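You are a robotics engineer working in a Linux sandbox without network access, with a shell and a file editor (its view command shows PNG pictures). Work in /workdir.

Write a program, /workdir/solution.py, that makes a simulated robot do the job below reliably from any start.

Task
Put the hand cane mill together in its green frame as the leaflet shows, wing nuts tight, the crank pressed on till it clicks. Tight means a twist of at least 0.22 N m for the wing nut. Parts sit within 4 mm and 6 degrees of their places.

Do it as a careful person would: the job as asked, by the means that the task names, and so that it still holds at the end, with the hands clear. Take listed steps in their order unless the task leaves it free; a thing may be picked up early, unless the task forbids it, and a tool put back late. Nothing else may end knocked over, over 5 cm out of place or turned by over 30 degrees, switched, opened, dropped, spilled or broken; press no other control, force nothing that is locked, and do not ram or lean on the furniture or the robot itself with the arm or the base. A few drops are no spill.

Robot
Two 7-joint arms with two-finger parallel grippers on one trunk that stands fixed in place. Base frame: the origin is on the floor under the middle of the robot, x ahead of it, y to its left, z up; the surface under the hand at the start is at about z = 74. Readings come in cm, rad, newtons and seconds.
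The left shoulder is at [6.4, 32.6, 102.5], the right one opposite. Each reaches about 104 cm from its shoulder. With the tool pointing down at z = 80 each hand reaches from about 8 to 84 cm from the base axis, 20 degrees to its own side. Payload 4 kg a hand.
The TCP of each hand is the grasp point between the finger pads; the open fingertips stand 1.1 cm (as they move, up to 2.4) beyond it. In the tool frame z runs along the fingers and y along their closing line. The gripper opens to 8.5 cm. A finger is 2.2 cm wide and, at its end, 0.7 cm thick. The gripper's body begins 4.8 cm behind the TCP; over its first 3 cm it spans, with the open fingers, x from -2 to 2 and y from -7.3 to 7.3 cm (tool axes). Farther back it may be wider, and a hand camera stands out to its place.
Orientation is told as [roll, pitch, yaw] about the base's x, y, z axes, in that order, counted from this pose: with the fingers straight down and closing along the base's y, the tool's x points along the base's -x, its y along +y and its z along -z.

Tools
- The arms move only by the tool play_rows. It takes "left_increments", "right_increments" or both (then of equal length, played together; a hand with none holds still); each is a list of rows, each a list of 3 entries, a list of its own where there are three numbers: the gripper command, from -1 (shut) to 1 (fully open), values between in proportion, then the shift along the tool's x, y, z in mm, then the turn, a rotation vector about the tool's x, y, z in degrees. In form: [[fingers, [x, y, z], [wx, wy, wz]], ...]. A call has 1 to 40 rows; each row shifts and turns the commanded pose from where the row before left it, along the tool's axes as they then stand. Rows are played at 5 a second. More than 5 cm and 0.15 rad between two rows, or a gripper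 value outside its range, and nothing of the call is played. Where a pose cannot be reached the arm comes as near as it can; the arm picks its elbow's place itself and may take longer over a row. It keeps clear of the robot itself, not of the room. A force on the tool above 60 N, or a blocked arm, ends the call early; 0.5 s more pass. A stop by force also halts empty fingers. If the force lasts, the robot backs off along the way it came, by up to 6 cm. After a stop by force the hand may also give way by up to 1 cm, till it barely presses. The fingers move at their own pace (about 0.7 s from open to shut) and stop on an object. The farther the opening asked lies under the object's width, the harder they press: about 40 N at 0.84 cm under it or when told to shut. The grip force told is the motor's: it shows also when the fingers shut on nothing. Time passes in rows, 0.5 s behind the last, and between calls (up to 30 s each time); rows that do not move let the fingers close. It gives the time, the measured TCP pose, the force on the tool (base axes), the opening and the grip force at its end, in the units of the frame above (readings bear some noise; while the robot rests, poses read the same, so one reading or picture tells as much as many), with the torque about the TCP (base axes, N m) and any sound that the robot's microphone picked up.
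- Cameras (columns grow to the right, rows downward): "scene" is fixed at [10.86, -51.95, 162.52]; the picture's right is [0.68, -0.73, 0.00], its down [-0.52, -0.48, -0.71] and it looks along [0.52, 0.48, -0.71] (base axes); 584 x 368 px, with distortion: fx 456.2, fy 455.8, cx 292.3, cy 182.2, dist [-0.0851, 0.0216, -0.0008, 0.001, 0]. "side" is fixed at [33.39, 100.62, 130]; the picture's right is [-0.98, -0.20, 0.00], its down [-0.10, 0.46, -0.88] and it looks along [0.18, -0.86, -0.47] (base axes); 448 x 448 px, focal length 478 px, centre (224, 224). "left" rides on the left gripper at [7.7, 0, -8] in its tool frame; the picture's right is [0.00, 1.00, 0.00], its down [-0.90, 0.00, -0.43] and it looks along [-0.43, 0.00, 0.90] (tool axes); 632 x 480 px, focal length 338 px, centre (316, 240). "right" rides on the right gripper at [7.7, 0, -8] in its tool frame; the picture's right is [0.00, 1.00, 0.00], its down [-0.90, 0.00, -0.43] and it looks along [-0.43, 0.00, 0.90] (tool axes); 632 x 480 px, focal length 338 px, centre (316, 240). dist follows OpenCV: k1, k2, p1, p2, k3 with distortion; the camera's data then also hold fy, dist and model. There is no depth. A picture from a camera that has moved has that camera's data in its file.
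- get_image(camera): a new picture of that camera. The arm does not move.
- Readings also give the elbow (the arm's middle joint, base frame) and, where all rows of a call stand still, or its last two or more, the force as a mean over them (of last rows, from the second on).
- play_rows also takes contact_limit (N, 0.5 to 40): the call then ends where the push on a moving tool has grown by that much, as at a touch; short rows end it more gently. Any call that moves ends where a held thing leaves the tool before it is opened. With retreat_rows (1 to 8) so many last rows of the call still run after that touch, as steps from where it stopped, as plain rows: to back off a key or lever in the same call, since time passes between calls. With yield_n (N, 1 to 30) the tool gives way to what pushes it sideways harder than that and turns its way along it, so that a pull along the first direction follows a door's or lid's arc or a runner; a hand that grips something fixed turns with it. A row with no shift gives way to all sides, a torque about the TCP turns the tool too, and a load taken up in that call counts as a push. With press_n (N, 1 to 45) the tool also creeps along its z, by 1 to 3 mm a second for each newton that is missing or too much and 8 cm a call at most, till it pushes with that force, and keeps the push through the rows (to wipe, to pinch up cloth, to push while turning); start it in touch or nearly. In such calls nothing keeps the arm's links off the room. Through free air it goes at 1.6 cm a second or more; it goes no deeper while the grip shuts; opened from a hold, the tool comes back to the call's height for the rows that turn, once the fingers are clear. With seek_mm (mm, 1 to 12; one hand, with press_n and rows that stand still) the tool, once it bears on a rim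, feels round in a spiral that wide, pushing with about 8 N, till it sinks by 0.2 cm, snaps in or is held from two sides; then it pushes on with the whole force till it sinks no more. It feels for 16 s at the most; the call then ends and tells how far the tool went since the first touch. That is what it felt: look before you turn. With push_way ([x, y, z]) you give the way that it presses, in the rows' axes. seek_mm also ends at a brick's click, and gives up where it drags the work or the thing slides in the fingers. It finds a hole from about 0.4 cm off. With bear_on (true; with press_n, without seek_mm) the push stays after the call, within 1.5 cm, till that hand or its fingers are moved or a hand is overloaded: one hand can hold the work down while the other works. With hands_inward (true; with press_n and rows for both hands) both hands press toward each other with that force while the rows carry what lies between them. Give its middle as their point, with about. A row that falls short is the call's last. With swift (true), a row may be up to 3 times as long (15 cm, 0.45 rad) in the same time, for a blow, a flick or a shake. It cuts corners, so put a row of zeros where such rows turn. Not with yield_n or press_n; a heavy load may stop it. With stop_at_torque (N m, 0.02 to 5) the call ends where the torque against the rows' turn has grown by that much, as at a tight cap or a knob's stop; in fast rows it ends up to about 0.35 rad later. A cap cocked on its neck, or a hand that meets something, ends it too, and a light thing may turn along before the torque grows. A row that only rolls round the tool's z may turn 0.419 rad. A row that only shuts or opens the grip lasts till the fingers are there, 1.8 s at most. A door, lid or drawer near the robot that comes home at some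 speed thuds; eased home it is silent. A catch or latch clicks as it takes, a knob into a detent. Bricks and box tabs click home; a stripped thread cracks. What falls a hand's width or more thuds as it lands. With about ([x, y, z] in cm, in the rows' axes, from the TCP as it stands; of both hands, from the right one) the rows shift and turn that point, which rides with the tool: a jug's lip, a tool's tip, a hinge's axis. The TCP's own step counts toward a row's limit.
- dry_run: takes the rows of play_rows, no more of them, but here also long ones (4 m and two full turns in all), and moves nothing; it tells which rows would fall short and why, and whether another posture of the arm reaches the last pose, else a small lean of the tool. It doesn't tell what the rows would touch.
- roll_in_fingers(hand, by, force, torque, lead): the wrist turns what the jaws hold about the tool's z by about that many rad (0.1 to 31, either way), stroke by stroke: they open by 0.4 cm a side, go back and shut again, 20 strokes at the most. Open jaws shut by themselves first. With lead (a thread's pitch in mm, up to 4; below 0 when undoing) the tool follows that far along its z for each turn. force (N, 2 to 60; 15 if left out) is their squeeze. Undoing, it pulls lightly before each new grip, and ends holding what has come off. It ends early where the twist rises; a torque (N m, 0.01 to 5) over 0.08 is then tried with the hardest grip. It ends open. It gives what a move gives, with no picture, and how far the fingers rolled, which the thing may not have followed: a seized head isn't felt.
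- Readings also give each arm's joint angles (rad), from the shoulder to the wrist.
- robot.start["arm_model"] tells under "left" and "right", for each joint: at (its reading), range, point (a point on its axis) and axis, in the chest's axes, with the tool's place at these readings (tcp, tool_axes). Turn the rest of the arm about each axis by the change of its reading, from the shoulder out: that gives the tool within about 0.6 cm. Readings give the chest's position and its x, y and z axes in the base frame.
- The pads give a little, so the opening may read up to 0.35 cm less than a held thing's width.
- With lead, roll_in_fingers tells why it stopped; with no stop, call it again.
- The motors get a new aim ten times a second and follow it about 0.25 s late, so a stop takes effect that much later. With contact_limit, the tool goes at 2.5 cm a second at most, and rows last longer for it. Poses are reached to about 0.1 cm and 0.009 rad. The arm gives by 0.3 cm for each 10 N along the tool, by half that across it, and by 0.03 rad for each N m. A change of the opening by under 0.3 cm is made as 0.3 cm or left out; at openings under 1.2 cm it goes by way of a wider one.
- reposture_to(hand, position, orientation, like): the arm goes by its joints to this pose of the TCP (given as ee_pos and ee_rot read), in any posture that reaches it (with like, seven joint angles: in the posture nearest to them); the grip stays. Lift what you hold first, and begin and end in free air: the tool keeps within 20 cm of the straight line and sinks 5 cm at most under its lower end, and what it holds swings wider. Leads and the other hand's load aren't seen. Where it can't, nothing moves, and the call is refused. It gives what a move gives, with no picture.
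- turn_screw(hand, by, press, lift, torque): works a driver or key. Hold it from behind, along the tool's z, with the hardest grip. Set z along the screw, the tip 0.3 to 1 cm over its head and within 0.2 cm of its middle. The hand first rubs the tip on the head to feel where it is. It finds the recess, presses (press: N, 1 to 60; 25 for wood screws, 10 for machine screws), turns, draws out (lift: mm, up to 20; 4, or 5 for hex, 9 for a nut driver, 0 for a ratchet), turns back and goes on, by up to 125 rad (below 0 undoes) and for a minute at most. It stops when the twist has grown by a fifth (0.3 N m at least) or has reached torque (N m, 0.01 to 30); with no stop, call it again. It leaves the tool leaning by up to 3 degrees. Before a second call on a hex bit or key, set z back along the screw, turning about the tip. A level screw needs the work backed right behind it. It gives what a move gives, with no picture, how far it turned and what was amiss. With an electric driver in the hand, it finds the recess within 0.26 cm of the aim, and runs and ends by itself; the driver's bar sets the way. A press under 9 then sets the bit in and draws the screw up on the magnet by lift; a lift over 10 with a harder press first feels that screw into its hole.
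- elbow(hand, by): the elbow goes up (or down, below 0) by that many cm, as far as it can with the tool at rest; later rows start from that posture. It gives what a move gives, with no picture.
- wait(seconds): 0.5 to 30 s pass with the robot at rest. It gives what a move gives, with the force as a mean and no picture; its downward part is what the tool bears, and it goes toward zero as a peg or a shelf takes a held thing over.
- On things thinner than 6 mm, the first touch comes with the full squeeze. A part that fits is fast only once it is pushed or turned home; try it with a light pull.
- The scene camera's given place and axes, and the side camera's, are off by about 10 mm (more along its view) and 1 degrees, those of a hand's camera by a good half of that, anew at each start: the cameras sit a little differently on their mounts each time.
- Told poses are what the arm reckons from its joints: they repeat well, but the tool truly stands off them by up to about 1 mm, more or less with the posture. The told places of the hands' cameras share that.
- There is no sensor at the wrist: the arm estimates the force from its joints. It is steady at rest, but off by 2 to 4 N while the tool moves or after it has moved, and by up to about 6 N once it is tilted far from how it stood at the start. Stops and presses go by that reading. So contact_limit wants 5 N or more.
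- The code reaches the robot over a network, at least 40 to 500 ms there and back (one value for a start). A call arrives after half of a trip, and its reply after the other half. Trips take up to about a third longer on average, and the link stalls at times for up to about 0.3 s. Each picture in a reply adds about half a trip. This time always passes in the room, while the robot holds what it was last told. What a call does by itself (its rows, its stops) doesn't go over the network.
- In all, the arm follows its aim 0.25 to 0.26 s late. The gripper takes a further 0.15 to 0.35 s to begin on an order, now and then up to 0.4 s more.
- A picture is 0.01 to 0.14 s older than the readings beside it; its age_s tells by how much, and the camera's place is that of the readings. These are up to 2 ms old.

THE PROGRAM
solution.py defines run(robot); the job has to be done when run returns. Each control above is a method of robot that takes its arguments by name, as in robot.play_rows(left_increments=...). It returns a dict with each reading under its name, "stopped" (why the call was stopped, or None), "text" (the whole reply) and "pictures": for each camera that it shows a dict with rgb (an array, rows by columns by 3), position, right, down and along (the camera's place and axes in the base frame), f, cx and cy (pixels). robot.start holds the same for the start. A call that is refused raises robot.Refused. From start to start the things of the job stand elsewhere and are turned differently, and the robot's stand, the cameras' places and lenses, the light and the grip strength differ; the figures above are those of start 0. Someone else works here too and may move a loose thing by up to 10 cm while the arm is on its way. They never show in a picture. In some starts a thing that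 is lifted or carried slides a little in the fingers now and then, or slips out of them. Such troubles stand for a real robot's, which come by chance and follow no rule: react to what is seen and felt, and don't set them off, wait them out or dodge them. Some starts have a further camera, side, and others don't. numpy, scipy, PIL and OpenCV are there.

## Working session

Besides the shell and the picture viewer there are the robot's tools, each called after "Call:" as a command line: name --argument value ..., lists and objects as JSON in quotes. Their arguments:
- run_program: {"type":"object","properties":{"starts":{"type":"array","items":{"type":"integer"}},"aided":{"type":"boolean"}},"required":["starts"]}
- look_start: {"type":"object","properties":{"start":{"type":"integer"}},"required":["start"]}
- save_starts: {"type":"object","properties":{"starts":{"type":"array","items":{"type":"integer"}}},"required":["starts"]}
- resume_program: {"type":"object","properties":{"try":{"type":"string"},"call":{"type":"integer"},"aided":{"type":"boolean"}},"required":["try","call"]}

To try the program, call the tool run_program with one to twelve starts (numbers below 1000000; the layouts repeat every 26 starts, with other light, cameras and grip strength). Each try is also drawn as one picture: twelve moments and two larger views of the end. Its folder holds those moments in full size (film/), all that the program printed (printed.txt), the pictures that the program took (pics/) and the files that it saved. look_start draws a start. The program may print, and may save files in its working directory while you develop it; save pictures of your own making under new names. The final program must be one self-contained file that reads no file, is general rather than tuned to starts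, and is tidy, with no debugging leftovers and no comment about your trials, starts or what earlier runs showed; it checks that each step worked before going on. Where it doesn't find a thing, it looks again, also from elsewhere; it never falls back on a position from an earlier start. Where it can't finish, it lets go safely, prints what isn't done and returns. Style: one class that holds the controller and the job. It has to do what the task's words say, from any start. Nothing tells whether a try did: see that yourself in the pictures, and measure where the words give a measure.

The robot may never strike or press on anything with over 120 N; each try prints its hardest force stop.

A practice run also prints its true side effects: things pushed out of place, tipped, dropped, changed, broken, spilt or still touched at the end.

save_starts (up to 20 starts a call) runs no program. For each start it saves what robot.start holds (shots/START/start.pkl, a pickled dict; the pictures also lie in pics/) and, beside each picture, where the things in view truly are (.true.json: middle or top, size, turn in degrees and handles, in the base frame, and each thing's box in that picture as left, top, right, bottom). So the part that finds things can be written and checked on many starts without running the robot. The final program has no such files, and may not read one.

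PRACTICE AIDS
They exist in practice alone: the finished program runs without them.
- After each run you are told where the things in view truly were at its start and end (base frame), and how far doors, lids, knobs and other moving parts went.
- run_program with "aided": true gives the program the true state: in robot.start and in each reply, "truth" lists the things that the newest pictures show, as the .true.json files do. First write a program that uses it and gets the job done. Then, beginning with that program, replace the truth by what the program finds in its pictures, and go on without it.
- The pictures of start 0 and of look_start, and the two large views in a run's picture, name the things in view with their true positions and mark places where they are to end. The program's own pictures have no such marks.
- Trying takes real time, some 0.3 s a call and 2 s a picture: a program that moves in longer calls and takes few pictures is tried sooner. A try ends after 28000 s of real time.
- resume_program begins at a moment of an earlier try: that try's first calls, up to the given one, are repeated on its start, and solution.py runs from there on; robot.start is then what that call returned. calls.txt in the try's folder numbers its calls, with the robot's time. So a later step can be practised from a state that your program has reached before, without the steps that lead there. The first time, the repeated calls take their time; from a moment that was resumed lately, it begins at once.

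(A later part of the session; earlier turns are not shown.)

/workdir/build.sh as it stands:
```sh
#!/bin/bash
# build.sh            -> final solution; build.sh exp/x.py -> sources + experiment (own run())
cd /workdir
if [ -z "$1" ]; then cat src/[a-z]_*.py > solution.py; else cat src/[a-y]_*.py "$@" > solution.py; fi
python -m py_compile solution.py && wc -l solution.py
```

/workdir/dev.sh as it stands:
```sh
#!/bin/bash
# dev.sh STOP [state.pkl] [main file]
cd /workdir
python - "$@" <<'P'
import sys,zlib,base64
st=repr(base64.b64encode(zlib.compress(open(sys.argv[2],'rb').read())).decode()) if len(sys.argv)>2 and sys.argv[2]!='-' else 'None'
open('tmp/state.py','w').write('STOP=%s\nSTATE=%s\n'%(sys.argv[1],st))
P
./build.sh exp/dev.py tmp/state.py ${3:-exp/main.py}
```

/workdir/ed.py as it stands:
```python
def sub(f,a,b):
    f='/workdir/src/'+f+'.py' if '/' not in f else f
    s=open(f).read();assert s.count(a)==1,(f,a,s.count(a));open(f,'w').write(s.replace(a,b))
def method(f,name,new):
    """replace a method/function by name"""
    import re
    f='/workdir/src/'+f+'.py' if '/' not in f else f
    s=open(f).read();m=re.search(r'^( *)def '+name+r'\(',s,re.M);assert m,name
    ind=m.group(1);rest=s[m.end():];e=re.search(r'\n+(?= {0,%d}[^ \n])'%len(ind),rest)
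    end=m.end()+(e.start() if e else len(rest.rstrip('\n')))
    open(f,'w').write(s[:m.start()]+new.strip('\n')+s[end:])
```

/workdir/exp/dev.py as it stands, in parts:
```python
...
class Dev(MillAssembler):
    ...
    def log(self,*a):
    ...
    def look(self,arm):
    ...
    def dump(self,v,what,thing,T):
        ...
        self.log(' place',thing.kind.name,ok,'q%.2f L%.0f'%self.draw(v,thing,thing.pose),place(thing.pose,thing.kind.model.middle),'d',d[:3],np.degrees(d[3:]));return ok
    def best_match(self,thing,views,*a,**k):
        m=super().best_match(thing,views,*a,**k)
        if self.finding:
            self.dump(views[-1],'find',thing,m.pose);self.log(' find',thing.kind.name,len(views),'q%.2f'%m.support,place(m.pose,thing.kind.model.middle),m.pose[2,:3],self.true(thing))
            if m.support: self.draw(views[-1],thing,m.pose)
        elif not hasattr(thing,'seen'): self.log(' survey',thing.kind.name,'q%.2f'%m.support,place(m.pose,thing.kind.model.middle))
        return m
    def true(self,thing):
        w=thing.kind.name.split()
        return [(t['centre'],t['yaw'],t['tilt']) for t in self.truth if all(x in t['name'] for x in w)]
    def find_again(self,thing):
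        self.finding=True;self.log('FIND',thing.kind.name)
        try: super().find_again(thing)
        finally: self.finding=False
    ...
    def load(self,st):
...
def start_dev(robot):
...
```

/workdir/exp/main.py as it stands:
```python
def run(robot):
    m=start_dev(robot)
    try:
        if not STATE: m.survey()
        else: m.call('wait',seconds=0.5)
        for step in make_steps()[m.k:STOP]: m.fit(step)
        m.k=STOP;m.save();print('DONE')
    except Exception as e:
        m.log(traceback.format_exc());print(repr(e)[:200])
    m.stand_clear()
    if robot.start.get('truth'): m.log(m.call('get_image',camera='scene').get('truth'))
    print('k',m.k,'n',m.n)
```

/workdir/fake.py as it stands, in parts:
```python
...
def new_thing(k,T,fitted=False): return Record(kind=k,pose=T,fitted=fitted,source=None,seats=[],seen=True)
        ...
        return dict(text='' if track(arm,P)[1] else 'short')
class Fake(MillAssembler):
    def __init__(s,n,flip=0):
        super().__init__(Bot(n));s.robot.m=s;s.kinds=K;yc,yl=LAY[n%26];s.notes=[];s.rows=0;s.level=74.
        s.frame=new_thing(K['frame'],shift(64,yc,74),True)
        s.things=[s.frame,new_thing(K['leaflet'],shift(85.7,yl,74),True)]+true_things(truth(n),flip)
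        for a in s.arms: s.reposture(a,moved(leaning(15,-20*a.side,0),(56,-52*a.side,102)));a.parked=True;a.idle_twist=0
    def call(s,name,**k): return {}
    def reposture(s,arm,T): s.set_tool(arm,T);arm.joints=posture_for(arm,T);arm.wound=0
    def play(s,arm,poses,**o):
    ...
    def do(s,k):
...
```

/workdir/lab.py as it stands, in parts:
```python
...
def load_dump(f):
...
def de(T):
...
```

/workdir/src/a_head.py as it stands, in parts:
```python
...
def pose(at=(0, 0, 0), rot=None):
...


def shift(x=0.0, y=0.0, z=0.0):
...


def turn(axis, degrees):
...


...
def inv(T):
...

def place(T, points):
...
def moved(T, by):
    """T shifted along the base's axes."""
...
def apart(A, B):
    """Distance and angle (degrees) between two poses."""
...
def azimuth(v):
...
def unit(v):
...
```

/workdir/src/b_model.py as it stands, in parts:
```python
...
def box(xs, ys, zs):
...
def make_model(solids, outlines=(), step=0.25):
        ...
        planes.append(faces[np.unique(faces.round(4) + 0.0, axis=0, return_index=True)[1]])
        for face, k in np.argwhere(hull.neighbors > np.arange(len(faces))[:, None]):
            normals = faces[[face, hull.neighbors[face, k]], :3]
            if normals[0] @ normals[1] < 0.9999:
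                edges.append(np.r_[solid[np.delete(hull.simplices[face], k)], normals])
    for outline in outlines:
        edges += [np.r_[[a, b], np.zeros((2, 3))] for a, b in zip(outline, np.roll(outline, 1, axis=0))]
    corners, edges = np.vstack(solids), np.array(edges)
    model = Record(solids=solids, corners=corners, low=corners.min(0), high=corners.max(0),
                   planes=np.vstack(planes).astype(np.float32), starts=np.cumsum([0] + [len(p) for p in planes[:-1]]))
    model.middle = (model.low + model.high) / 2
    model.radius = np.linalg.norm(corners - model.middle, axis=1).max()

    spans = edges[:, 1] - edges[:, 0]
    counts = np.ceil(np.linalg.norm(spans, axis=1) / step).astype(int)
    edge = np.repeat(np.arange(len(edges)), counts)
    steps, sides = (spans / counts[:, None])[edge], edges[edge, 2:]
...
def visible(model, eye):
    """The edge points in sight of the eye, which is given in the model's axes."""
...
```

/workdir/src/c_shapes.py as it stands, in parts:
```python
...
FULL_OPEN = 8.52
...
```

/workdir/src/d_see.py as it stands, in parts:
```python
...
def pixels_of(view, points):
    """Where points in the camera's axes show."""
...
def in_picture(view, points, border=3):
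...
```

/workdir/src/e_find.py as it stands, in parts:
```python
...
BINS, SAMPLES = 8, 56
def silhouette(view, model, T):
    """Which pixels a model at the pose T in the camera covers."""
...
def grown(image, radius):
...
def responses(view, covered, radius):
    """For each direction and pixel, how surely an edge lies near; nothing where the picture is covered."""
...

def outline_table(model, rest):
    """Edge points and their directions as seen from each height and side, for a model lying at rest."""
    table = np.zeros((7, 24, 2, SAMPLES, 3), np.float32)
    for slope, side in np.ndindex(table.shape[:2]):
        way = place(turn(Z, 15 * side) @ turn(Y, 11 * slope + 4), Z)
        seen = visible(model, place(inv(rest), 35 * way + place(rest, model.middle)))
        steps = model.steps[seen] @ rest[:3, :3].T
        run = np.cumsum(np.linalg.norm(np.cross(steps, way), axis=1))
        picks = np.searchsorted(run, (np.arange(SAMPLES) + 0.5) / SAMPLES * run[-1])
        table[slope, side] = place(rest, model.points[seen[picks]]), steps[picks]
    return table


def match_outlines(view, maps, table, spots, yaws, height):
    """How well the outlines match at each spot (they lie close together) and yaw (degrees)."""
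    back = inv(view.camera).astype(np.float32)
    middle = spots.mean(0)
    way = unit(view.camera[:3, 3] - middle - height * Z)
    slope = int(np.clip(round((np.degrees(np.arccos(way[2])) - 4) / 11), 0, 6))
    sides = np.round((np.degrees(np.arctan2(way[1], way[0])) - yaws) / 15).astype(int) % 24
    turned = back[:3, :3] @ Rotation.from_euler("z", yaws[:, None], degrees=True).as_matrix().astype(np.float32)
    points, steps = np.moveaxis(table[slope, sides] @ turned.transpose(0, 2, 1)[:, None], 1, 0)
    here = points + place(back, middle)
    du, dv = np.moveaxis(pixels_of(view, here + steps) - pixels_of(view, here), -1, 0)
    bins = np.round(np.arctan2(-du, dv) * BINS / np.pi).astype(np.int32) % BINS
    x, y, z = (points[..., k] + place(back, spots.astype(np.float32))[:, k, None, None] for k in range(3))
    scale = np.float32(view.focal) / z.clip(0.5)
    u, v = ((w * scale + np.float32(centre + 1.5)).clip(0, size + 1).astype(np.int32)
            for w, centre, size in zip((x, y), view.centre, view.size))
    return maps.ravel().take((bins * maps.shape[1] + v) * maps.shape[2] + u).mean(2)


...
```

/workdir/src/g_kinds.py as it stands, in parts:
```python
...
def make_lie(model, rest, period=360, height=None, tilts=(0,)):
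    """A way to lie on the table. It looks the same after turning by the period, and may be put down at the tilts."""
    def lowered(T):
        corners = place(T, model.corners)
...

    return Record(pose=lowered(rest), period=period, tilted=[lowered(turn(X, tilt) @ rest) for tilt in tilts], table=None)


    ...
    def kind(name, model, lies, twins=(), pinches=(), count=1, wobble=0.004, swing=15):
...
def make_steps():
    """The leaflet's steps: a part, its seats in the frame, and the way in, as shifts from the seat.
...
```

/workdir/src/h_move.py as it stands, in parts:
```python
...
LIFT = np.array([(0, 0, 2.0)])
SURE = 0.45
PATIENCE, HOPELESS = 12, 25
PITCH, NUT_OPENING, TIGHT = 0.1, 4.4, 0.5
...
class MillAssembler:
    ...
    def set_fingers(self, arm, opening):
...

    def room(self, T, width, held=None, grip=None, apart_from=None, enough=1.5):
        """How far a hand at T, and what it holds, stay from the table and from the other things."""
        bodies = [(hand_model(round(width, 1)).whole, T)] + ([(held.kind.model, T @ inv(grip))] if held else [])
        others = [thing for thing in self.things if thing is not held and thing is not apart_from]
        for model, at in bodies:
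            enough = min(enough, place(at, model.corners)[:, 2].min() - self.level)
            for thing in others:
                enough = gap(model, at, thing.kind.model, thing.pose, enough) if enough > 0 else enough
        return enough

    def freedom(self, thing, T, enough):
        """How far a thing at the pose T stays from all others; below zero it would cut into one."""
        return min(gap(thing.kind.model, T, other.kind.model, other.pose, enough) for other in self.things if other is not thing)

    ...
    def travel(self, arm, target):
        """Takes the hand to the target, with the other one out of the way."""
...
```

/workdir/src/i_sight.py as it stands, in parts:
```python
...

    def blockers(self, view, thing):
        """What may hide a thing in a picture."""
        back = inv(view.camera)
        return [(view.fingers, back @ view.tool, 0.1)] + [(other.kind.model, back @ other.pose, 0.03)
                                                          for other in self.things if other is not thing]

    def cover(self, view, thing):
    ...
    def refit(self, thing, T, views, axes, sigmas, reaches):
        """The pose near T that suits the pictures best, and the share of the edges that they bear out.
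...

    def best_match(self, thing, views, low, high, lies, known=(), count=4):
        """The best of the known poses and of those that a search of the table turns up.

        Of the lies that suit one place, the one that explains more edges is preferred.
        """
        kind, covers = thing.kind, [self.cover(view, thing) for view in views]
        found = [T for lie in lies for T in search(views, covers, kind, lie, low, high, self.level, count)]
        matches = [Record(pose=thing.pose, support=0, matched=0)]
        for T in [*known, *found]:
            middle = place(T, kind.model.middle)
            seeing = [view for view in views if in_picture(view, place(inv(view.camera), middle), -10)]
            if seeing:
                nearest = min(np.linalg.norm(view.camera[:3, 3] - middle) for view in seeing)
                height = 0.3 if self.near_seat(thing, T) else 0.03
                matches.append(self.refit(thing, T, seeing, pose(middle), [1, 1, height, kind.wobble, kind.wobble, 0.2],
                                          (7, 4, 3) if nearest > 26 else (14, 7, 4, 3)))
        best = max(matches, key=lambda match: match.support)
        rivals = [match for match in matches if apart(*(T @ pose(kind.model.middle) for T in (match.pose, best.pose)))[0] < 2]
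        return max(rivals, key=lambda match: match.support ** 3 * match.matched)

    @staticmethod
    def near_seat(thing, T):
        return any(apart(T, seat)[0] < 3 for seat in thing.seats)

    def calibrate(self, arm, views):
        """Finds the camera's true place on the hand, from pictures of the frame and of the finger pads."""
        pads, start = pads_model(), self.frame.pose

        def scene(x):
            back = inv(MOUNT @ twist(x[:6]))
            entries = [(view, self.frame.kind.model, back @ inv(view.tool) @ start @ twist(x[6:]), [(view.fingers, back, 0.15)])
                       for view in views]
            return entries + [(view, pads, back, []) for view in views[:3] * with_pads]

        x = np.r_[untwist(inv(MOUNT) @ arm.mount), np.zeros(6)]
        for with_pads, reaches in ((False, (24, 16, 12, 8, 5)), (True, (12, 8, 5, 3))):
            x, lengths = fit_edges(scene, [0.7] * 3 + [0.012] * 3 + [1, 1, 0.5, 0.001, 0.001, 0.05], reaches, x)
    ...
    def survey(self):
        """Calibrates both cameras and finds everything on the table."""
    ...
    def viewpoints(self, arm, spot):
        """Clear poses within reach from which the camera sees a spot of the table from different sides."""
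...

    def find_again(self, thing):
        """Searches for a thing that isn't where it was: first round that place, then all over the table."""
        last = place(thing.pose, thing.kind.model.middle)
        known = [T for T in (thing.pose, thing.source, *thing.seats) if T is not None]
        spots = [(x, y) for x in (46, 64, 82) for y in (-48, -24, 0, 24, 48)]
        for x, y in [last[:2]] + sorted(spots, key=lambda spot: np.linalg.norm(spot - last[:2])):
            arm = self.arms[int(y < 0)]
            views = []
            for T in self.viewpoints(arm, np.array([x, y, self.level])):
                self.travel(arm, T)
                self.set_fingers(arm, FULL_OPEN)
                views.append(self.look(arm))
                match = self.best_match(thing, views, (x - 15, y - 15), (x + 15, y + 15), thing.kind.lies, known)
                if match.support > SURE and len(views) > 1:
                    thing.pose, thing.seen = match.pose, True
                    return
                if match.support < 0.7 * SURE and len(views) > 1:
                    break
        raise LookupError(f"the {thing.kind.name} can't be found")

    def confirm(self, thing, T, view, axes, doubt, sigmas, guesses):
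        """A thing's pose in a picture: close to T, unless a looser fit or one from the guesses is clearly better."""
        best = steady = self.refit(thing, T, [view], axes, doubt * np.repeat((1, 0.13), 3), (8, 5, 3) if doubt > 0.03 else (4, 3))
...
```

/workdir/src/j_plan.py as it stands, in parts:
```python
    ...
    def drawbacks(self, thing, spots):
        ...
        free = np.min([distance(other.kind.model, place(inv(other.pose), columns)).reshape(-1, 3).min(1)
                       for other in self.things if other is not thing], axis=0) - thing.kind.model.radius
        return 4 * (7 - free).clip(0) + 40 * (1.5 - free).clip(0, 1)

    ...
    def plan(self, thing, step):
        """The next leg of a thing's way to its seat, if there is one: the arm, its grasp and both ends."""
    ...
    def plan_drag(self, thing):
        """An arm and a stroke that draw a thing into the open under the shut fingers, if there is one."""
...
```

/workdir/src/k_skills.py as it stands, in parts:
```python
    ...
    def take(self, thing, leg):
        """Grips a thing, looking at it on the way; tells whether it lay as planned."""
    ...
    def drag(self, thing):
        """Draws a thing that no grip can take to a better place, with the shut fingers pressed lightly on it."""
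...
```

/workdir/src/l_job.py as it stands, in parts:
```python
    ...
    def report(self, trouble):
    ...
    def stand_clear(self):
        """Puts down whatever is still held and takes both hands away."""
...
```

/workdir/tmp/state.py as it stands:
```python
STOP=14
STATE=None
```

View /workdir/tmp/a.jpg

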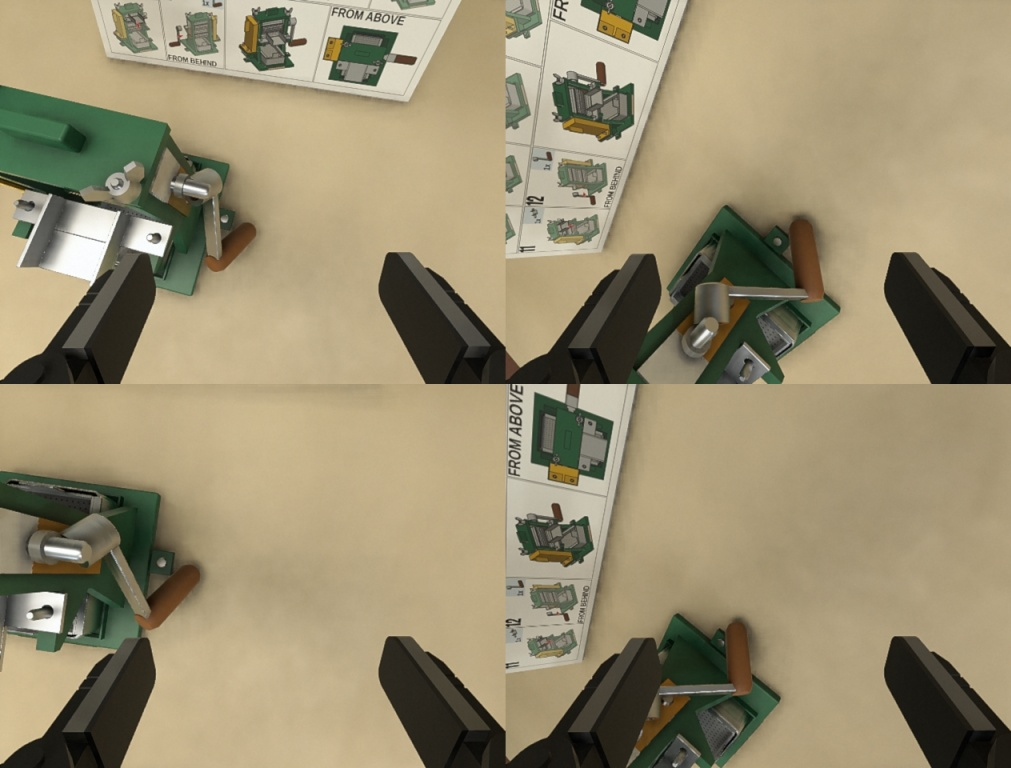

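```bash
cd /workdir && cp -r src old/src_032pre && cat > tmp/e1.py <<'P'
from ed import *
method('e_find','outline_table','''
def sphere(count):
    """Directions spread evenly all round."""
    z, angle = 1 - (2 * np.arange(count) + 1) / count, np.arange(count) * np.pi * (3 - 5 ** 0.5)
    return np.c_[np.sqrt(1 - z * z) * np.cos(angle), np.sqrt(1 - z * z) * np.sin(angle), z]


def outlines(model, ways):
    """Edge points and their directions, as a model shows them when it is seen from each of the ways."""
    sides = sphere(500)
    nearest = (ways @ sides.T).argmax(1)
    for k in set(nearest) - set(model.outlines):
        seen = visible(model, model.middle + 35 * sides[k])
        run = np.cumsum(np.linalg.norm(np.cross(model.steps[seen], sides[k]), axis=1))
        picks = seen[np.searchsorted(run, (np.arange(SAMPLES) + 0.5) / SAMPLES * run[-1])]
        model.outlines[k] = np.float32([model.points[picks], model.steps[picks]])
    return np.array([model.outlines[k] for k in nearest])
''')
method('e_find','match_outlines','''
def match_outlines(view, maps, model, spots, poses):
    """How well the outlines match at each spot (they lie close together) and each pose, counted from the spot."""
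    back = inv(view.camera).astype(np.float32)
    middle = spots.mean(0)
    ways = np.einsum("kji,kj->ki", poses[:, :3, :3], view.camera[:3, 3] - middle - poses[:, :3, 3]) - model.middle
    turned = back[:3, :3] @ poses[:, :3].astype(np.float32)
    points, steps = np.moveaxis(outlines(model, ways) @ turned[:, None, :, :3].swapaxes(2, 3), 1, 0)
    points = points + turned[:, None, :, 3]
    here = points + place(back, middle)
    du, dv = np.moveaxis(pixels_of(view, here + steps) - pixels_of(view, here), -1, 0)
    bins = np.round(np.arctan2(-du, dv) * BINS / np.pi).astype(np.int32) % BINS
    x, y, z = (points[..., k] + place(back, spots.astype(np.float32))[:, k, None, None] for k in range(3))
    scale = np.float32(view.focal) / z.clip(0.5)
    u, v = ((w * scale + np.float32(centre + 1.5)).clip(0, size + 1).astype(np.int32)
            for w, centre, size in zip((x, y), view.centre, view.size))
    return maps.ravel().take((bins * maps.shape[1] + v) * maps.shape[2] + u).mean(2)
''')
method('e_find','search','''
def search(views, covers, model, lies, low, high, level, count):
    """The likeliest poses of a model in any of the lies, between two corners of the table."""
    step = float(np.clip(model.radius / 7, 0.4, 1.2))
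    middle = np.r_[(np.array(low) + high) / 2, level]
    maps, busy = [], []
    for view, covered in zip(views, covers):
        scale = view.focal / max(min(np.linalg.norm(view.camera[:3, 3] - middle), 38), 15)
        maps.append(responses(view, covered, max(round(0.55 * step * scale), 2)))
        busy.append(grown(np.uint8(maps[-1].max(0)[1:-1, 1:-1] > 0.2), round(0.5 * model.radius * scale)) > 0)
    found = []
    for lie in lies:
        yaws = np.linspace(0, lie.period, int(np.radians(lie.period) * model.radius / step) + 1, endpoint=False)
        poses = np.array([turn(Z, yaw) @ lie.pose for yaw in yaws])
        for x, y in itertools.product(*(np.arange(a, b, 8 * step) for a, b in zip(low, high))):
            spots = box(x + step * np.arange(8), y + step * np.arange(8), (level,))
            votes, seeing = np.zeros(len(spots)), []
            for k, view in enumerate(views):
                points = place(inv(view.camera), spots + place(lie.pose, model.middle)[2] * Z)
                u, v = pixels_of(view, points).astype(int).clip(0, view.size - 1).T
                seen = in_picture(view, points) & ~covers[k][v, u]
                votes += seen * np.where(busy[k][v, u], 1, -2)
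                seeing += [k] * int(seen.any())
            spots = spots[votes > 0]
            if len(spots):
                scores = sum(match_outlines(views[k], maps[k], model, spots, poses) for k in seeing)
                for _ in range(2):
                    i, j = np.unravel_index(scores.argmax(), scores.shape)
                    found.append((scores[i, j] / len(seeing) ** 0.6, moved(poses[j], spots[i])))
                    scores[:, np.abs((yaws - yaws[j] + lie.period / 2) % lie.period - lie.period / 2) < 25] = -9
    best = []
    for _, T in sorted(found, key=lambda entry: -entry[0]):
        if len(best) < count and all(d > 2.5 * step or a > 20 for d, a in (apart(T, other) for other in best)):
            best.append(T)
    return best
''')
sub('b_model','model = Record(solids=solids, corners=corners, low=corners.min(0), high=corners.max(0),','model = Record(solids=solids, corners=corners, low=corners.min(0), high=corners.max(0), outlines={},')
sub('g_kinds',' for tilt in tilts], table=None)',' for tilt in tilts])')
sub('i_sight','search(views, covers, kind, lie, low, high, self.level, count)','search(views, covers, kind.model, [lie], low, high, self.level, count)')
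P
python -c "exec(open('tmp/e1.py').read())"
cat > tmp/loose.py <<'P'
from lab import *
def bare(m,view,thing):
    known=np.zeros_like(view.edges)
    for model,T,_ in m.blockers(view,thing)[1:]:
        seen=visible(model,inv(T)[:3,3]);seen=seen[in_picture(view,place(T,model.points[seen]))]
        a,b=(pixels_of(view,place(T,model.points[seen]+k*model.steps[seen])) for k in (-.5,.5))
        for p,q,(c,s) in zip(a.round().astype(int).tolist(),b.round().astype(int).tolist(),unit(b-a)):
            cv2.line(known,p,q,(s*s-c*c,-2*c*s),5)
    keep=(known*view.edges).sum(2)<=0.7*np.linalg.norm(view.edges,axis=2)
    return Record(**dict(vars(view),edges=view.edges*keep[...,None]))
def tumbled(model,n):
    return [make_lie(model,pose(rot=Rotation.align_vectors([Z],[up])[0].as_matrix())) for up in sphere(n)]
def test(run,ns,spot,N=80,res=True):
    L=[load_dump('runs/%s/v%04d_find.pkl'%(run,n)) for n in ns];m,_,th,d=L[0];m.level=d['level'];th.seats=[]
    views=[l[1] for l in L];t=time.process_time()
    if res: views=[bare(m,v,th) for v in views]
    covers=[grown(np.max([silhouette(v,mo,T) for mo,T,_ in m.blockers(v,th) if mo is v.fingers or mo is m.kinds['leaflet'].model],0),3)>0 for v in views]
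    spot=np.array(spot);lies=tumbled(th.kind.model,N);out=[]
    for lv in (0,.9,3.2):
        for T in search(views,covers,th.kind.model,lies,spot-15,spot+15,m.level+lv,10):
            mid=place(T,th.kind.model.middle)
            r=m.refit(th,T,views,pose(mid),[1,1,1,.2,.2,.2],(10,7,4,3))
            out.append((r.support,r.matched,lv,place(r.pose,th.kind.model.middle),r.pose[2,:3],m.freedom(th,r.pose,2),place(r.pose,th.kind.model.corners)[:,2].min()-m.level))
    print(run,ns,res,'cpu %.0f'%(time.process_time()-t))
    for o in sorted(out,key=lambda o:-o[0])[:8]: print('  q%.2f M%.0f lv%.1f'%o[:3],o[3].round(1),o[4].round(2),'free%.2f low%.2f'%o[5:])
P
export OMP_NUM_THREADS=1
(python -c "exec(open('tmp/loose.py').read())
for res in (True,False): test('031_start16',(481,484,487),(59,-26),res=res)" > tmp/o1 2>&1 &
python -c "exec(open('tmp/loose.py').read())
for res in (True,False): test('031_start2',(650,653,656),(64,-16),res=res)" > tmp/o2 2>&1; wait); cat tmp/o1 tmp/o2
```

```text
031_start16 (481, 484, 487) True cpu 20
  q0.65 M477 lv0.0 [ 58.2 -16.8  75.6] [ 0.22 -0.96 -0.16] free0.07 low0.92
  q0.64 M461 lv0.9 [ 58.2 -16.8  75.6] [ 0.17 -0.97 -0.16] free0.05 low0.90
  q0.64 M472 lv0.0 [ 58.2 -16.8  75.6] [-0.21  0.97 -0.15] free0.07 low0.91
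  q0.64 M468 lv0.9 [ 58.2 -16.8  75.6] [-0.13  0.98 -0.15] free0.04 low0.88
  q0.64 M470 lv0.9 [ 58.2 -16.8  75.6] [-0.22  0.96 -0.15] free0.06 low0.91
  q0.64 M460 lv0.0 [ 58.2 -16.8  75.6] [ 0.19 -0.97 -0.15] free0.05 low0.89
  q0.64 M456 lv0.9 [ 58.2 -16.8  75.6] [-0.18  0.97 -0.17] free0.07 low0.92
  q0.63 M454 lv0.9 [ 58.2 -16.8  75.6] [ 0.17 -0.98 -0.13] free0.04 low0.87
031_start16 (481, 484, 487) False cpu 20
  q0.71 M523 lv0.9 [ 58.2 -16.8  75.6] [ 0.22 -0.96 -0.16] free0.06 low0.90
  q0.71 M522 lv0.9 [ 58.2 -16.8  75.6] [-0.21  0.97 -0.15] free0.05 low0.89
  q0.71 M522 lv0.9 [ 58.2 -16.8  75.6] [-0.22  0.96 -0.16] free0.06 low0.91
  q0.71 M522 lv0.0 [ 58.2 -16.8  75.6] [ 0.23 -0.96 -0.14] free0.04 low0.88
  q0.71 M522 lv0.0 [ 58.2 -16.8  75.6] [-0.22  0.97 -0.14] free0.03 low0.88
  q0.71 M521 lv0.0 [ 58.2 -16.8  75.6] [-0.24  0.96 -0.15] free0.05 low0.90
  q0.71 M521 lv0.0 [ 58.2 -16.8  75.6] [ 0.2  -0.97 -0.15] free0.05 low0.89
  q0.71 M520 lv0.0 [ 58.2 -16.8  75.6] [ 0.24 -0.96 -0.15] free0.06 low0.91
031_start2 (650, 653, 656) True cpu 15
  q0.85 M1697 lv0.9 [ 63.8 -15.1  80.2] [-0.65  0.66 -0.38] free0.03 low-0.12
  q0.85 M1688 lv0.0 [ 63.8 -15.1  80.2] [-0.65  0.66 -0.38] free0.03 low-0.12
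  q0.72 M1431 lv0.9 [ 63.9 -15.   80.2] [-0.64  0.67 -0.39] free-0.05 low-0.06
  q0.70 M1411 lv0.0 [ 63.9 -15.   80.2] [-0.63  0.67 -0.39] free-0.05 low-0.05
  q0.63 M1217 lv0.0 [ 64.  -14.8  80.1] [-0.6   0.68 -0.42] free-0.33 low-0.07
  q0.58 M927 lv0.0 [ 63.9 -13.8  79.4] [-0.48  0.67 -0.56] free-0.83 low-0.27
  q0.57 M1196 lv0.9 [ 64.  -14.9  80.2] [-0.59  0.69 -0.42] free-0.22 low0.10
  q0.57 M1144 lv0.9 [ 63.8 -15.2  80.4] [-0.69  0.59 -0.42] free-0.36 low0.22
031_start2 (650, 653, 656) False cpu 15
  q0.86 M1710 lv0.0 [ 63.8 -15.1  80.2] [-0.65  0.66 -0.38] free0.03 low-0.13
  q0.86 M1706 lv0.9 [ 63.8 -15.1  80.2] [-0.65  0.66 -0.38] free0.03 low-0.12
  q0.71 M1414 lv0.9 [ 63.9 -15.   80.2] [-0.64  0.67 -0.39] free-0.05 low-0.05
  q0.62 M1176 lv0.0 [ 64.  -14.7  80. ] [-0.58  0.69 -0.44] free-0.53 low-0.08
  q0.60 M224 lv0.0 [66.9 -9.4 78.3] [-0.77  0.18  0.61] free-1.46 low-0.83
  q0.58 M1205 lv0.9 [ 64.  -14.9  80.2] [-0.6   0.69 -0.42] free-0.20 low0.06
  q0.57 M924 lv0.0 [ 63.9 -13.9  79.4] [-0.48  0.67 -0.56] free-0.83 low-0.27
  q0.53 M471 lv0.0 [69.6 -5.1 78.6] [0.97 0.09 0.24] free-0.65 low-0.56
```

```bash
cd /workdir && cat >> tmp/loose.py <<'P'
def neg(run,ns,spot,name,res,N=60):
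    L=[load_dump('runs/%s/v%04d_find.pkl'%(run,n)) for n in ns];m,_,th0,d=L[0];m.level=d['level']
    th=Record(kind=m.kinds[name],pose=shift(x=200),seats=[])
    th0.pose=TRUE[run]
    views=[l[1] for l in L];t=time.process_time()
    if res: views=[bare(m,v,th) for v in views]
    covers=[grown(np.max([silhouette(v,mo,T) for mo,T,_ in m.blockers(v,th) if mo is v.fingers or mo is m.kinds['leaflet'].model],0),3)>0 for v in views]
    spot=np.array(spot);lies=tumbled(th.kind.model,N);out=[]
    for lv in (0,3.2):
        for T in search(views,covers,th.kind.model,lies,spot-12,spot+12,m.level+lv,10):
            mid=place(T,th.kind.model.middle)
            r=m.refit(th,T,views,pose(mid),[1,1,1,.2,.2,.2],(10,7,4,3))
            out.append((r.support,r.matched,m.freedom(th,r.pose,2),place(r.pose,th.kind.model.corners)[:,2].min()-m.level))
    ok=[o for o in out if o[2]>-.3 and o[3]>-.3 and min(o[2:])<.4]
    print(run[4:],ns[0],name,res,'all',np.round(max(out,default=[0]),2),'plausible',np.round(max(ok,default=[0]),2),'cpu %.0f'%(time.process_time()-t),flush=True)
TRUE={'031_start16':shift(x=200),'031_start2':shift(x=200)}
P
export OMP_NUM_THREADS=1
grep -E " find " runs/031_start16/log.txt | awk '$6==3{print $1}' | tr '\n' ' '
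(python -c "exec(open('tmp/loose.py').read())
for name in ('crank','short block','wing nut'):
  for res in (True,False): neg('031_start2',(727,730,733),(64,24),name,res);neg('031_start2',(696,699,702),(50,0),name,res)" > tmp/o1 2>&1 &
python -c "exec(open('tmp/loose.py').read())
for name in ('tall block','feed chute','top bridge'):
  for res in (True,False): neg('031_start2',(727,730,733),(64,24),name,res);neg('031_start16',(481,484,487),(62,-14),name,res)" > tmp/o2 2>&1; wait); cat tmp/o1 tmp/o2
```

```text
487 535 546 563 start2 727 crank True all [  0.24 334.4   -1.13  -0.45] plausible [  0.16 326.44  -0.09   2.82] cpu 5
start2 696 crank True all [  0.35 542.28  -0.97   2.64] plausible [0] cpu 7
start2 727 crank False all [  0.44 261.54  -0.49  -1.54] plausible [  0.28 625.55   0.23   3.69] cpu 5
start2 696 crank False all [  0.63 173.73  -0.89  -0.55] plausible [0] cpu 7
start2 727 short block True all [  0.37 241.22  -0.46  -1.51] plausible [  0.2  281.01  -0.16   2.68] cpu 7
start2 696 short block True all [  0.41 290.41  -0.18   2.56] plausible [  0.41 290.41  -0.18   2.56] cpu 12
start2 727 short block False all [  0.47 386.42  -0.48  -1.76] plausible [  0.35 487.45  -0.19   2.89] cpu 8
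start2 696 short block False all [  0.65 343.4   -0.45  -1.03] plausible [  0.53 579.74  -0.22   3.04] cpu 11
start2 727 wing nut True all [  0.4  116.73  -0.44  -1.02] plausible [  0.24 187.63  -0.13   2.64] cpu 6
start2 696 wing nut True all [  0.37 177.93  -0.07   3.28] plausible [  0.37 177.93  -0.07   3.28] cpu 9
start2 727 wing nut False all [ 0.38 74.76 -0.49 -0.64] plausible [  0.36 171.1   -0.25  -0.07] cpu 5
start2 696 wing nut False all [  0.52 165.53  -0.45  -1.02] plausible [  0.49 190.65  -0.11   1.96] cpu 8
start2 727 tall block True all [  0.38 384.33  -0.5   -0.75] plausible [  0.26 509.43  -0.13   2.58] cpu 7
start16 481 tall block True all [  0.37 232.32  -0.45   0.02] plausible [  0.35 476.33  -0.04   2.71] cpu 17
start2 727 tall block False all [  0.44 534.61  -0.5   -0.85] plausible [  0.35 742.69  -0.2    2.99] cpu 8
start16 481 tall block False all [  0.6  197.5   -0.45  -1.72] plausible [  0.54 631.64  -0.22   2.03] cpu 17
start2 727 feed chute True all [  0.22 576.43  -0.24  -0.68] plausible [  0.21 520.86   0.37   3.19] cpu 4
start16 481 feed chute True all [  0.3  437.94  -0.44  -0.48] plausible [  0.27 637.92  -0.23   2.91] cpu 6
start2 727 feed chute False all [  0.4  615.83  -0.23  -1.53] plausible [  0.31 854.93   0.14   2.96] cpu 4
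start16 481 feed chute False all [  0.52 685.05  -0.07   2.65] plausible [  0.52 685.05  -0.07   2.65] cpu 6
start2 727 top bridge True all [  0.38 512.64  -0.48  -1.54] plausible [  0.16 366.19   0.07   2.84] cpu 4
start16 481 top bridge True all [  0.34 610.7   -0.57   0.7 ] plausible [  0.23 466.17  -0.12   3.03] cpu 5
start2 727 top bridge False all [  0.56 289.5   -0.3   -2.74] plausible [  0.31 645.17  -0.26   2.44] cpu 4
start16 481 top bridge False all [  0.72 459.6   -0.53  -1.02] plausible [0] cpu 5
```

```bash
cd /workdir && cat > tmp/e2.py <<'P'
from ed import *
method('i_sight','cover','''
    def cover(self, view, things):
        """The pixels that show the fingers or any of the things."""
        back = inv(view.camera)
        masks = [silhouette(view, view.fingers, back @ view.tool)]
        return grown(np.max(masks + [silhouette(view, thing.kind.model, back @ thing.pose) for thing in things], axis=0), 3) > 0

    def unexplained(self, view, thing):
        """The picture without the edges that other things account for."""
        known = np.zeros_like(view.edges)
        for model, T, _ in self.blockers(view, thing)[1:]:
            seen = visible(model, inv(T)[:3, 3])
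            seen = seen[in_picture(view, place(T, model.points[seen]))]
            a, b = (pixels_of(view, place(T, model.points[seen] + half * model.steps[seen])) for half in (-0.5, 0.5))
            for start, end, (du, dv) in zip(a.round().astype(int).tolist(), b.round().astype(int).tolist(), unit(b - a)):
                cv2.line(known, start, end, (dv * dv - du * du, -2 * du * dv), 5)
        new = (known * view.edges).sum(2) <= 0.7 * np.linalg.norm(view.edges, axis=2)
        return Record(**{**vars(view), "edges": view.edges * new[..., None]})
''')
method('i_sight','best_match','''
    def best_match(self, thing, views, low, high, lies, known=(), count=4):
        """The best of the known poses and of those that a search of the table turns up.

        Of the lies that suit one place, the one that explains more edges is preferred.
        """
        kind, bare = thing.kind, [self.unexplained(view, thing) for view in views]
        under = "roller rest" if "roller" in kind.name else None
        covers = [self.cover(view, [other for other in self.others(thing) if other.kind.name != under]) for view in views]
        found = [T for lie in lies for T in search(bare, covers, kind.model, [lie], low, high, self.level, count)]
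        matches = [Record(pose=thing.pose, support=0, matched=0)]
        for T, pictures in [(T, views) for T in known] + [(T, bare) for T in found]:
            middle = place(T, kind.model.middle)
            seeing = [view for view in pictures if in_picture(view, place(inv(view.camera), middle), -10)]
            if seeing:
                nearest = min(np.linalg.norm(view.camera[:3, 3] - middle) for view in seeing)
                height = 0.3 if self.near_seat(thing, T) else 0.03
                matches.append(self.refit(thing, T, seeing, pose(middle), [1, 1, height, kind.wobble, kind.wobble, 0.2],
                                          (7, 4, 3) if nearest > 26 else (14, 7, 4, 3)))
        best = max(matches, key=lambda match: match.support)
        rivals = [match for match in matches if apart(*(T @ pose(kind.model.middle) for T in (match.pose, best.pose)))[0] < 2]
        return max(rivals, key=lambda match: match.support ** 3 * match.matched)

    def tumbled_match(self, thing, views, low, high):
        """The best pose of a thing that may lie anyhow, also on other things or against them."""
        model, bare = thing.kind.model, [self.unexplained(view, thing) for view in views]
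        covers = [self.cover(view, [other for other in self.things if other.kind.name == "leaflet"]) for view in views]
        lies = [make_lie(model, turn(Y, -np.degrees(np.arccos(up[2]))) @ turn(Z, -azimuth(up))) for up in sphere(80)]
        best = Record(pose=thing.pose, support=0)
        for T in (T for height in PERCHES for T in search(bare, covers, model, lies, low, high, self.level + height, 8)):
            match = self.refit(thing, T, bare, pose(place(T, model.middle)), [1, 1, 1, 0.2, 0.2, 0.2], (10, 7, 4, 3))
            rests = min(self.freedom(thing, match.pose, 1), place(match.pose, model.corners)[:, 2].min() - self.level)
            if match.support > best.support and abs(rests) < 0.35:
                best = match
        return best
''')
method('i_sight','find_again','''
    def find_again(self, thing):
        """Searches for a thing that isn't where it was: first round that place, then all over the table."""
        last = place(thing.pose, thing.kind.model.middle)[:2]
        known = [T for T in (thing.pose, thing.source, *thing.seats) if T is not None]
        spots = sorted(box((46, 64, 82), (-48, -24, 0, 24, 48), (0,))[:, :2], key=lambda spot: np.linalg.norm(spot - last))
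        for spot in [last, *spots, last]:
            arm, views = self.arms[int(spot[1] < 0)], []
            for T in self.viewpoints(arm, np.r_[spot, self.level]):
                self.travel(arm, T)
                self.set_fingers(arm, FULL_OPEN)
                views.append(self.look(arm))
            if len(views) > 1:
                match = self.best_match(thing, views, spot - 15, spot + 15, thing.kind.lies, known)
                if match.support < 0.6:
                    tumbled = self.tumbled_match(thing, views, spot - 15, spot + 15)
                    match = tumbled if tumbled.support > max(match.support, SURE) + 0.05 else match
                if match.support > SURE:
                    thing.pose, thing.seen = match.pose, True
                    return
        raise LookupError(f"the {thing.kind.name} can't be found")
''')
method('i_sight','blockers','''
    def blockers(self, view, thing):
        """What may hide a thing in a picture."""
        back = inv(view.camera)
        return [(view.fingers, back @ view.tool, 0.1)] + [(other.kind.model, back @ other.pose, 0.03) for other in self.others(thing)]
''')
sub('h_move','''    def room(self, T, width,''','''    def others(self, *things):
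        return [other for other in self.things if all(other is not thing for thing in things)]

    def room(self, T, width,''')
sub('h_move','''        others = [thing for thing in self.things if thing is not held and thing is not apart_from]
''','')
sub('h_move','for thing in others:','for thing in self.others(held, apart_from):')
sub('h_move','for other in self.things if other is not thing)','for other in self.others(thing))')
sub('h_move','SURE = 0.45\n','PERCHES = (0, 1.2, 3.2, 17.2)   # heights of the table, the base plate, the strainer and the bridge\nSURE = 0.45\n')
s=open('src/j_plan.py').read().replace('for other in self.things if other is not thing','for other in self.others(thing)');open('src/j_plan.py','w').write(s)
sub('exp/dev.py','''    def true(self,thing):''','''    def tumbled_match(self,thing,views,*a):
        t=time.process_time();m=super().tumbled_match(thing,views,*a);self.log(' tumbled q%.2f'%m.support,place(m.pose,thing.kind.model.middle),m.pose[2,:3],'cpu%.0f'%(time.process_time()-t))
        for v in views[:-1]: self.dump(v,'find',thing,m.pose)
        return m
    def true(self,thing):''')
P
python -c "exec(open('tmp/e2.py').read())"
cat > tmp/t3.py <<'P'
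from lab import *
import fake
def T3(run,ns,spot,k):
    L=[load_dump('runs/%s/v%04d_find.pkl'%(run,n)) for n in ns];m,_,th,d=L[0];m.level=d['level'];th.seats=[];spot=np.array(spot,float)
    views=[l[1] for l in L];t=time.process_time()
    a=m.best_match(th,views,spot-15,spot+15,th.kind.lies);t1=time.process_time()
    b=m.tumbled_match(th,views,spot-15,spot+15)
    print(run,'flat %.2f'%a.support,place(a.pose,th.kind.model.middle),'tumbled %.2f'%b.support,place(b.pose,th.kind.model.middle),'cpu %.0f %.0f'%(t1-t,time.process_time()-t1))
    f=fake.Fake(0);f.things=[fake.new_thing(f.kinds[x.kind.name],b.pose if x is th else x.pose,x is not th) for x in m.things];f.frame=f.things[0];f.level=m.level
    pickle.dump([(x.kind.name,x.pose,x.fitted) for x in f.things],open('tmp/scene_%s.pkl'%run,'wb'))
    print(f.do(k))
P
export OMP_NUM_THREADS=1
(python -c "exec(open('tmp/t3.py').read());T3('031_start16',(481,484,487),(59,-26),11)" > tmp/o1 2>&1 &
python -c "exec(open('tmp/t3.py').read());T3('031_start2',(650,653,656),(64,-16),13)" > tmp/o2 2>&1; wait); cat tmp/o1 tmp/o2
```

```text
Traceback (most recent call last):
  File "<string>", line 1, in <module>
    exec(open('tmp/t3.py').read());T3('031_start16',(481,484,487),(59,-26),11)
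                                   ~~^^^^^^^^^^^^^^^^^^^^^^^^^^^^^^^^^^^^^^^^^
  File "<string>", line 11, in T3
  File "/workdir/fake.py", line 69, in do
    try: s.fit(step);ok=True
         ~~~~~^^^^^^
  File "src", line 1590, in fit
  File "src", line 1532, in advance
  File "/workdir/fake.py", line 66, in drag
    p=t.pose;super().drag(t);s.notes.append('nudge->%s'%place(t.pose,t.kind.model.middle)[:2].round())
             ~~~~~~~~~~~~^^^
  File "src", line 1357, in drag
  File "src", line 861, in set_fingers
  File "/workdir/fake.py", line 46, in play
    s.reposture(arm,poses[-1]);arm.joints=q;arm.width=arm.opening or s.leg.grasp.width;return True
                                                                     ^^^^^
AttributeError: 'Fake' object has no attribute 'leg'
031_start16 flat 0.23 [ 69.474 -18.195  74.621] tumbled 0.64 [ 58.217 -16.816  75.573] cpu 1 25
031_start2 flat 0.29 [ 60.606 -14.166  75.215] tumbled 0.85 [ 63.798 -15.063  80.188] cpu 1 17
(True, 'r w0.6 c6.6 lean68@84 cam15 | HIT-0.22 | crank lean15@-0 cam0 1s')
```

```bash
cd /workdir && sed -i 's/arm.width=arm.opening or s.leg.grasp.width/arm.width=arm.opening or (s.leg.grasp.width if s.leg else 0)/; s/^class Fake(MillAssembler):/class Fake(MillAssembler):\n    leg=None/' fake.py && cat > tmp/t4.py <<'P'
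from lab import *
import fake
def scene(run):
    f=fake.Fake(0);f.things=[fake.new_thing(f.kinds[n],T,fit) for n,T,fit in pickle.load(open('tmp/scene_%s.pkl'%run,'rb'))];f.frame=f.things[0];f.level=f.frame.pose[2,3];return f
f=scene('031_start16');th=[t for t in f.things if not t.fitted][0]
d=f.plan_drag(th);print(d and (d.arm.name,d.by,de(d.tool)))
print(f.do(11))
P
python -c "exec(open('tmp/t4.py').read())"
```

```text
('right', array([  0., -12.,   0.]), 'lean36@90 cam-0')
(True, 'nudge->[ 58. -29.] | l w3.4 c8.9 lean35@-31 cam148 | r w0.3 c3.7 lean0@0 cam0 7s')
```

```bash
cd /workdir && cat > exp/dragx.py <<'P'

def run(robot):
    m=start_dev(robot);m.survey();step=make_steps()[10];m.k=10
    nuts=[t for t in m.things if t.kind.name=='wing nut']
    for th in nuts:
        th.seats=[m.frame.pose@step.seats[0]];m.setbacks=[]
        for i in range(3):
            try:
                if not th.seen: m.find_again(th)
                leg=m.plan(th,step)
                if i==0 and leg and th is nuts[0] and not m.plan(nuts[1],step): break
                if i:
                    spot=m.drawbacks;goal=place(th.pose,th.kind.model.middle)+np.r_[np.random.default_rng(i).normal(size=2)*7,0]
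                    m.drawbacks=lambda t,s:spot(t,s)+np.linalg.norm((s-goal)[:,:2],axis=1)
                    m.ill_luck=lambda arm,T,i=i:30*abs(-T[...,2,2]-np.cos(np.radians((0,24,44)[i])))
                m.verbose=True;a=place(th.pose,th.kind.model.middle);m.drag(th);b=place(th.pose,th.kind.model.middle);m.verbose=False
                vars(m).pop('drawbacks',0);vars(m).pop('ill_luck',0)
                m.find_again(th);m.log('RESULT from',a,'wanted',b,'got',place(th.pose,th.kind.model.middle),th.pose[2,:3])
            except (RuntimeError,LookupError) as e: m.report(e);th.seen=False
    m.stand_clear()
P
./dev.sh 14 - exp/dragx.py
```

```text
1760 solution.py
```

Call:
run_program --starts '[5,23,8]'

```text
start 5: the program ran to its end; ended at 351 s after 154 calls; force stops 0; side effects: none; picture: runs/032_start5/film.png
truly, at the start (base frame, cm): juice pan middle [76.4, 14.6, 75.6], turned 8.0 degrees; pulp strainer middle [77.6, 35.8, 75.4], turned 85.0 degrees; short roller middle [50.7, 27.9, 77.6], turned -157.0 degrees; long roller middle [43.7, 23.4, 77.6], turned -157.0 degrees; tall bearing block middle [54.7, -37.2, 76.3], turned -55.0 degrees; short bearing block middle [55.5, -13.2, 75.6], turned 122.0 degrees; tall bearing block middle [49.3, -10.3, 76.3], turned -131.0 degrees; short bearing block middle [46.7, -26.6, 75.6], turned 95.0 degrees; gear guard middle [70.3, -50.2, 79.5], turned 167.0 degrees; top bridge middle [71.3, -18.2, 75.3], turned -168.0 degrees; feed chute middle [83.9, -45.9, 75.0], turned -110.0 degrees; wing nut middle [52.1, -0.5, 74.6], turned 138.0 degrees; wing nut middle [34.2, -29.5, 74.6], turned 102.0 degrees; mill crank middle [56.4, -28.0, 75.2], turned -14.0 degrees; roller rest middle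 [47.2, 25.5, 75.9], turned -67.0 degrees
truly, at the end (base frame, cm): juice pan middle [76.4, 14.6, 75.6], turned 8.0 degrees; pulp strainer middle [77.6, 35.8, 75.4], turned 85.0 degrees; short roller middle [50.7, 27.9, 77.6], turned -157.0 degrees; long roller middle [43.7, 23.4, 77.6], turned -157.0 degrees; tall bearing block middle [54.7, -37.2, 76.3], turned -55.0 degrees; short bearing block middle [55.5, -13.2, 75.6], turned 122.0 degrees; tall bearing block middle [48.2, -10.5, 76.3], turned -118.0 degrees; short bearing block middle [46.7, -26.6, 75.6], turned 95.0 degrees; gear guard middle [70.3, -50.2, 79.5], turned 167.0 degrees; top bridge middle [71.3, -18.2, 75.3], turned -168.0 degrees; feed chute middle [83.9, -45.9, 75.0], turned -110.0 degrees; wing nut middle [51.9, -0.3, 74.6], turned 142.0 degrees; wing nut middle [34.2, -29.4, 74.6], turned 102.0 degrees; mill crank middle [56.4, -28.0, 75.2], turned -14.0 degrees; roller rest middle [47.2, 25.5, 75.9], turned -67.0 degrees

start 23: the program ran to its end; ended at 405 s after 151 calls; force stops 0; side effects: none; picture: runs/032_start23/film.png
truly, at the start (base frame, cm): juice pan middle [74.6, 28.4, 75.6], turned -175.0 degrees; pulp strainer middle [91.3, 44.5, 75.4], turned -104.0 degrees; short roller middle [60.3, 37.6, 77.6], turned -155.0 degrees; long roller middle [53.4, 32.9, 77.6], turned -155.0 degrees; tall bearing block middle [52.6, 6.2, 76.3], turned 151.0 degrees; short bearing block middle [59.4, -33.0, 75.6], turned 2.0 degrees; tall bearing block middle [53.2, -32.6, 76.3], turned -115.0 degrees; short bearing block middle [53.7, -13.1, 75.6], turned -142.0 degrees; gear guard middle [69.2, -33.5, 79.5], turned 96.0 degrees; top bridge middle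 [68.1, -45.1, 75.3], turned -173.0 degrees; feed chute middle [94.4, -25.1, 75.0], turned -170.0 degrees; wing nut middle [55.4, 19.5, 74.6], turned 151.0 degrees; wing nut middle [80.1, -21.2, 74.6], turned 105.0 degrees; mill crank middle [63.3, -24.2, 75.2], turned 10.0 degrees; roller rest middle [56.9, 35.1, 75.9], turned -65.0 degrees
truly, at the end (base frame, cm): juice pan middle [74.6, 28.4, 75.6], turned -175.0 degrees; pulp strainer middle [91.3, 44.5, 75.4], turned -104.0 degrees; short roller middle [60.3, 37.6, 77.6], turned -155.0 degrees; long roller middle [53.4, 32.9, 77.6], turned -155.0 degrees; tall bearing block middle [52.6, 6.2, 76.3], turned 151.0 degrees; short bearing block middle [59.4, -33.0, 75.6], turned 2.0 degrees; tall bearing block middle [53.2, -32.6, 76.3], turned -115.0 degrees; short bearing block middle [53.7, -13.1, 75.6], turned -142.0 degrees; gear guard middle [69.2, -33.5, 79.5], turned 96.0 degrees; top bridge middle [68.1, -45.1, 75.3], turned -173.0 degrees; feed chute middle [94.4, -25.1, 75.0], turned -170.0 degrees; wing nut middle [55.7, 19.5, 74.6], turned 145.0 degrees; wing nut middle [76.6, -19.4, 74.6], turned 104.0 degrees; mill crank middle [63.3, -24.2, 75.2], turned 10.0 degrees; roller rest middle [56.9, 35.1, 75.9], turned -65.0 degrees

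start 8: the program ran to its end; ended at 350 s after 146 calls; force stops 0; side effects: none; picture: runs/032_start8/film.png
truly, at the start (base frame, cm): juice pan middle [71.2, 17.3, 75.6], turned 139.0 degrees; pulp strainer middle [73.8, 39.1, 75.4], turned 139.0 degrees; short roller middle [50.3, 18.8, 77.6], turned 151.0 degrees; long roller middle [42.4, 21.5, 77.6], turned 151.0 degrees; tall bearing block middle [56.1, -14.8, 76.3], turned 176.0 degrees; short bearing block middle [63.6, -54.4, 75.6], turned 166.0 degrees; tall bearing block middle [49.8, 5.3, 76.3], turned -114.0 degrees; short bearing block middle [51.0, -20.2, 75.6], turned 167.0 degrees; gear guard middle [77.3, -40.8, 79.5], turned 118.0 degrees; top bridge middle [61.5, -26.0, 75.3], turned 159.0 degrees; feed chute middle [76.8, -9.9, 75.0], turned 90.0 degrees; wing nut middle [79.1, 1.6, 74.6], turned -134.0 degrees; wing nut middle [37.2, -19.5, 74.6], turned -98.0 degrees; mill crank middle [54.4, -39.1, 75.2], turned 25.0 degrees; roller rest middle [46.2, 20.1, 75.9], turned -119.0 degrees
truly, at the end (base frame, cm): juice pan middle [71.2, 17.3, 75.6], turned 139.0 degrees; pulp strainer middle [73.8, 39.1, 75.4], turned 139.0 degrees; short roller middle [50.3, 18.8, 77.6], turned 151.0 degrees; long roller middle [42.4, 21.5, 77.6], turned 151.0 degrees; tall bearing block middle [56.1, -14.8, 76.3], turned 176.0 degrees; short bearing block middle [63.6, -54.4, 75.6], turned 166.0 degrees; tall bearing block middle [49.8, 5.3, 76.3], turned -114.0 degrees; short bearing block middle [51.0, -20.2, 75.6], turned 167.0 degrees; gear guard middle [77.3, -40.8, 79.5], turned 118.0 degrees; top bridge middle [61.5, -26.0, 75.3], turned 159.0 degrees; feed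 chute middle [76.8, -9.9, 75.0], turned 90.0 degrees; wing nut middle [79.2, 1.6, 74.6], turned -135.0 degrees; wing nut middle [36.9, -19.8, 74.6], turned -102.0 degrees; mill crank middle [54.4, -39.1, 75.2], turned 25.0 degrees; roller rest middle [46.2, 20.1, 75.9], turned -119.0 degrees
```

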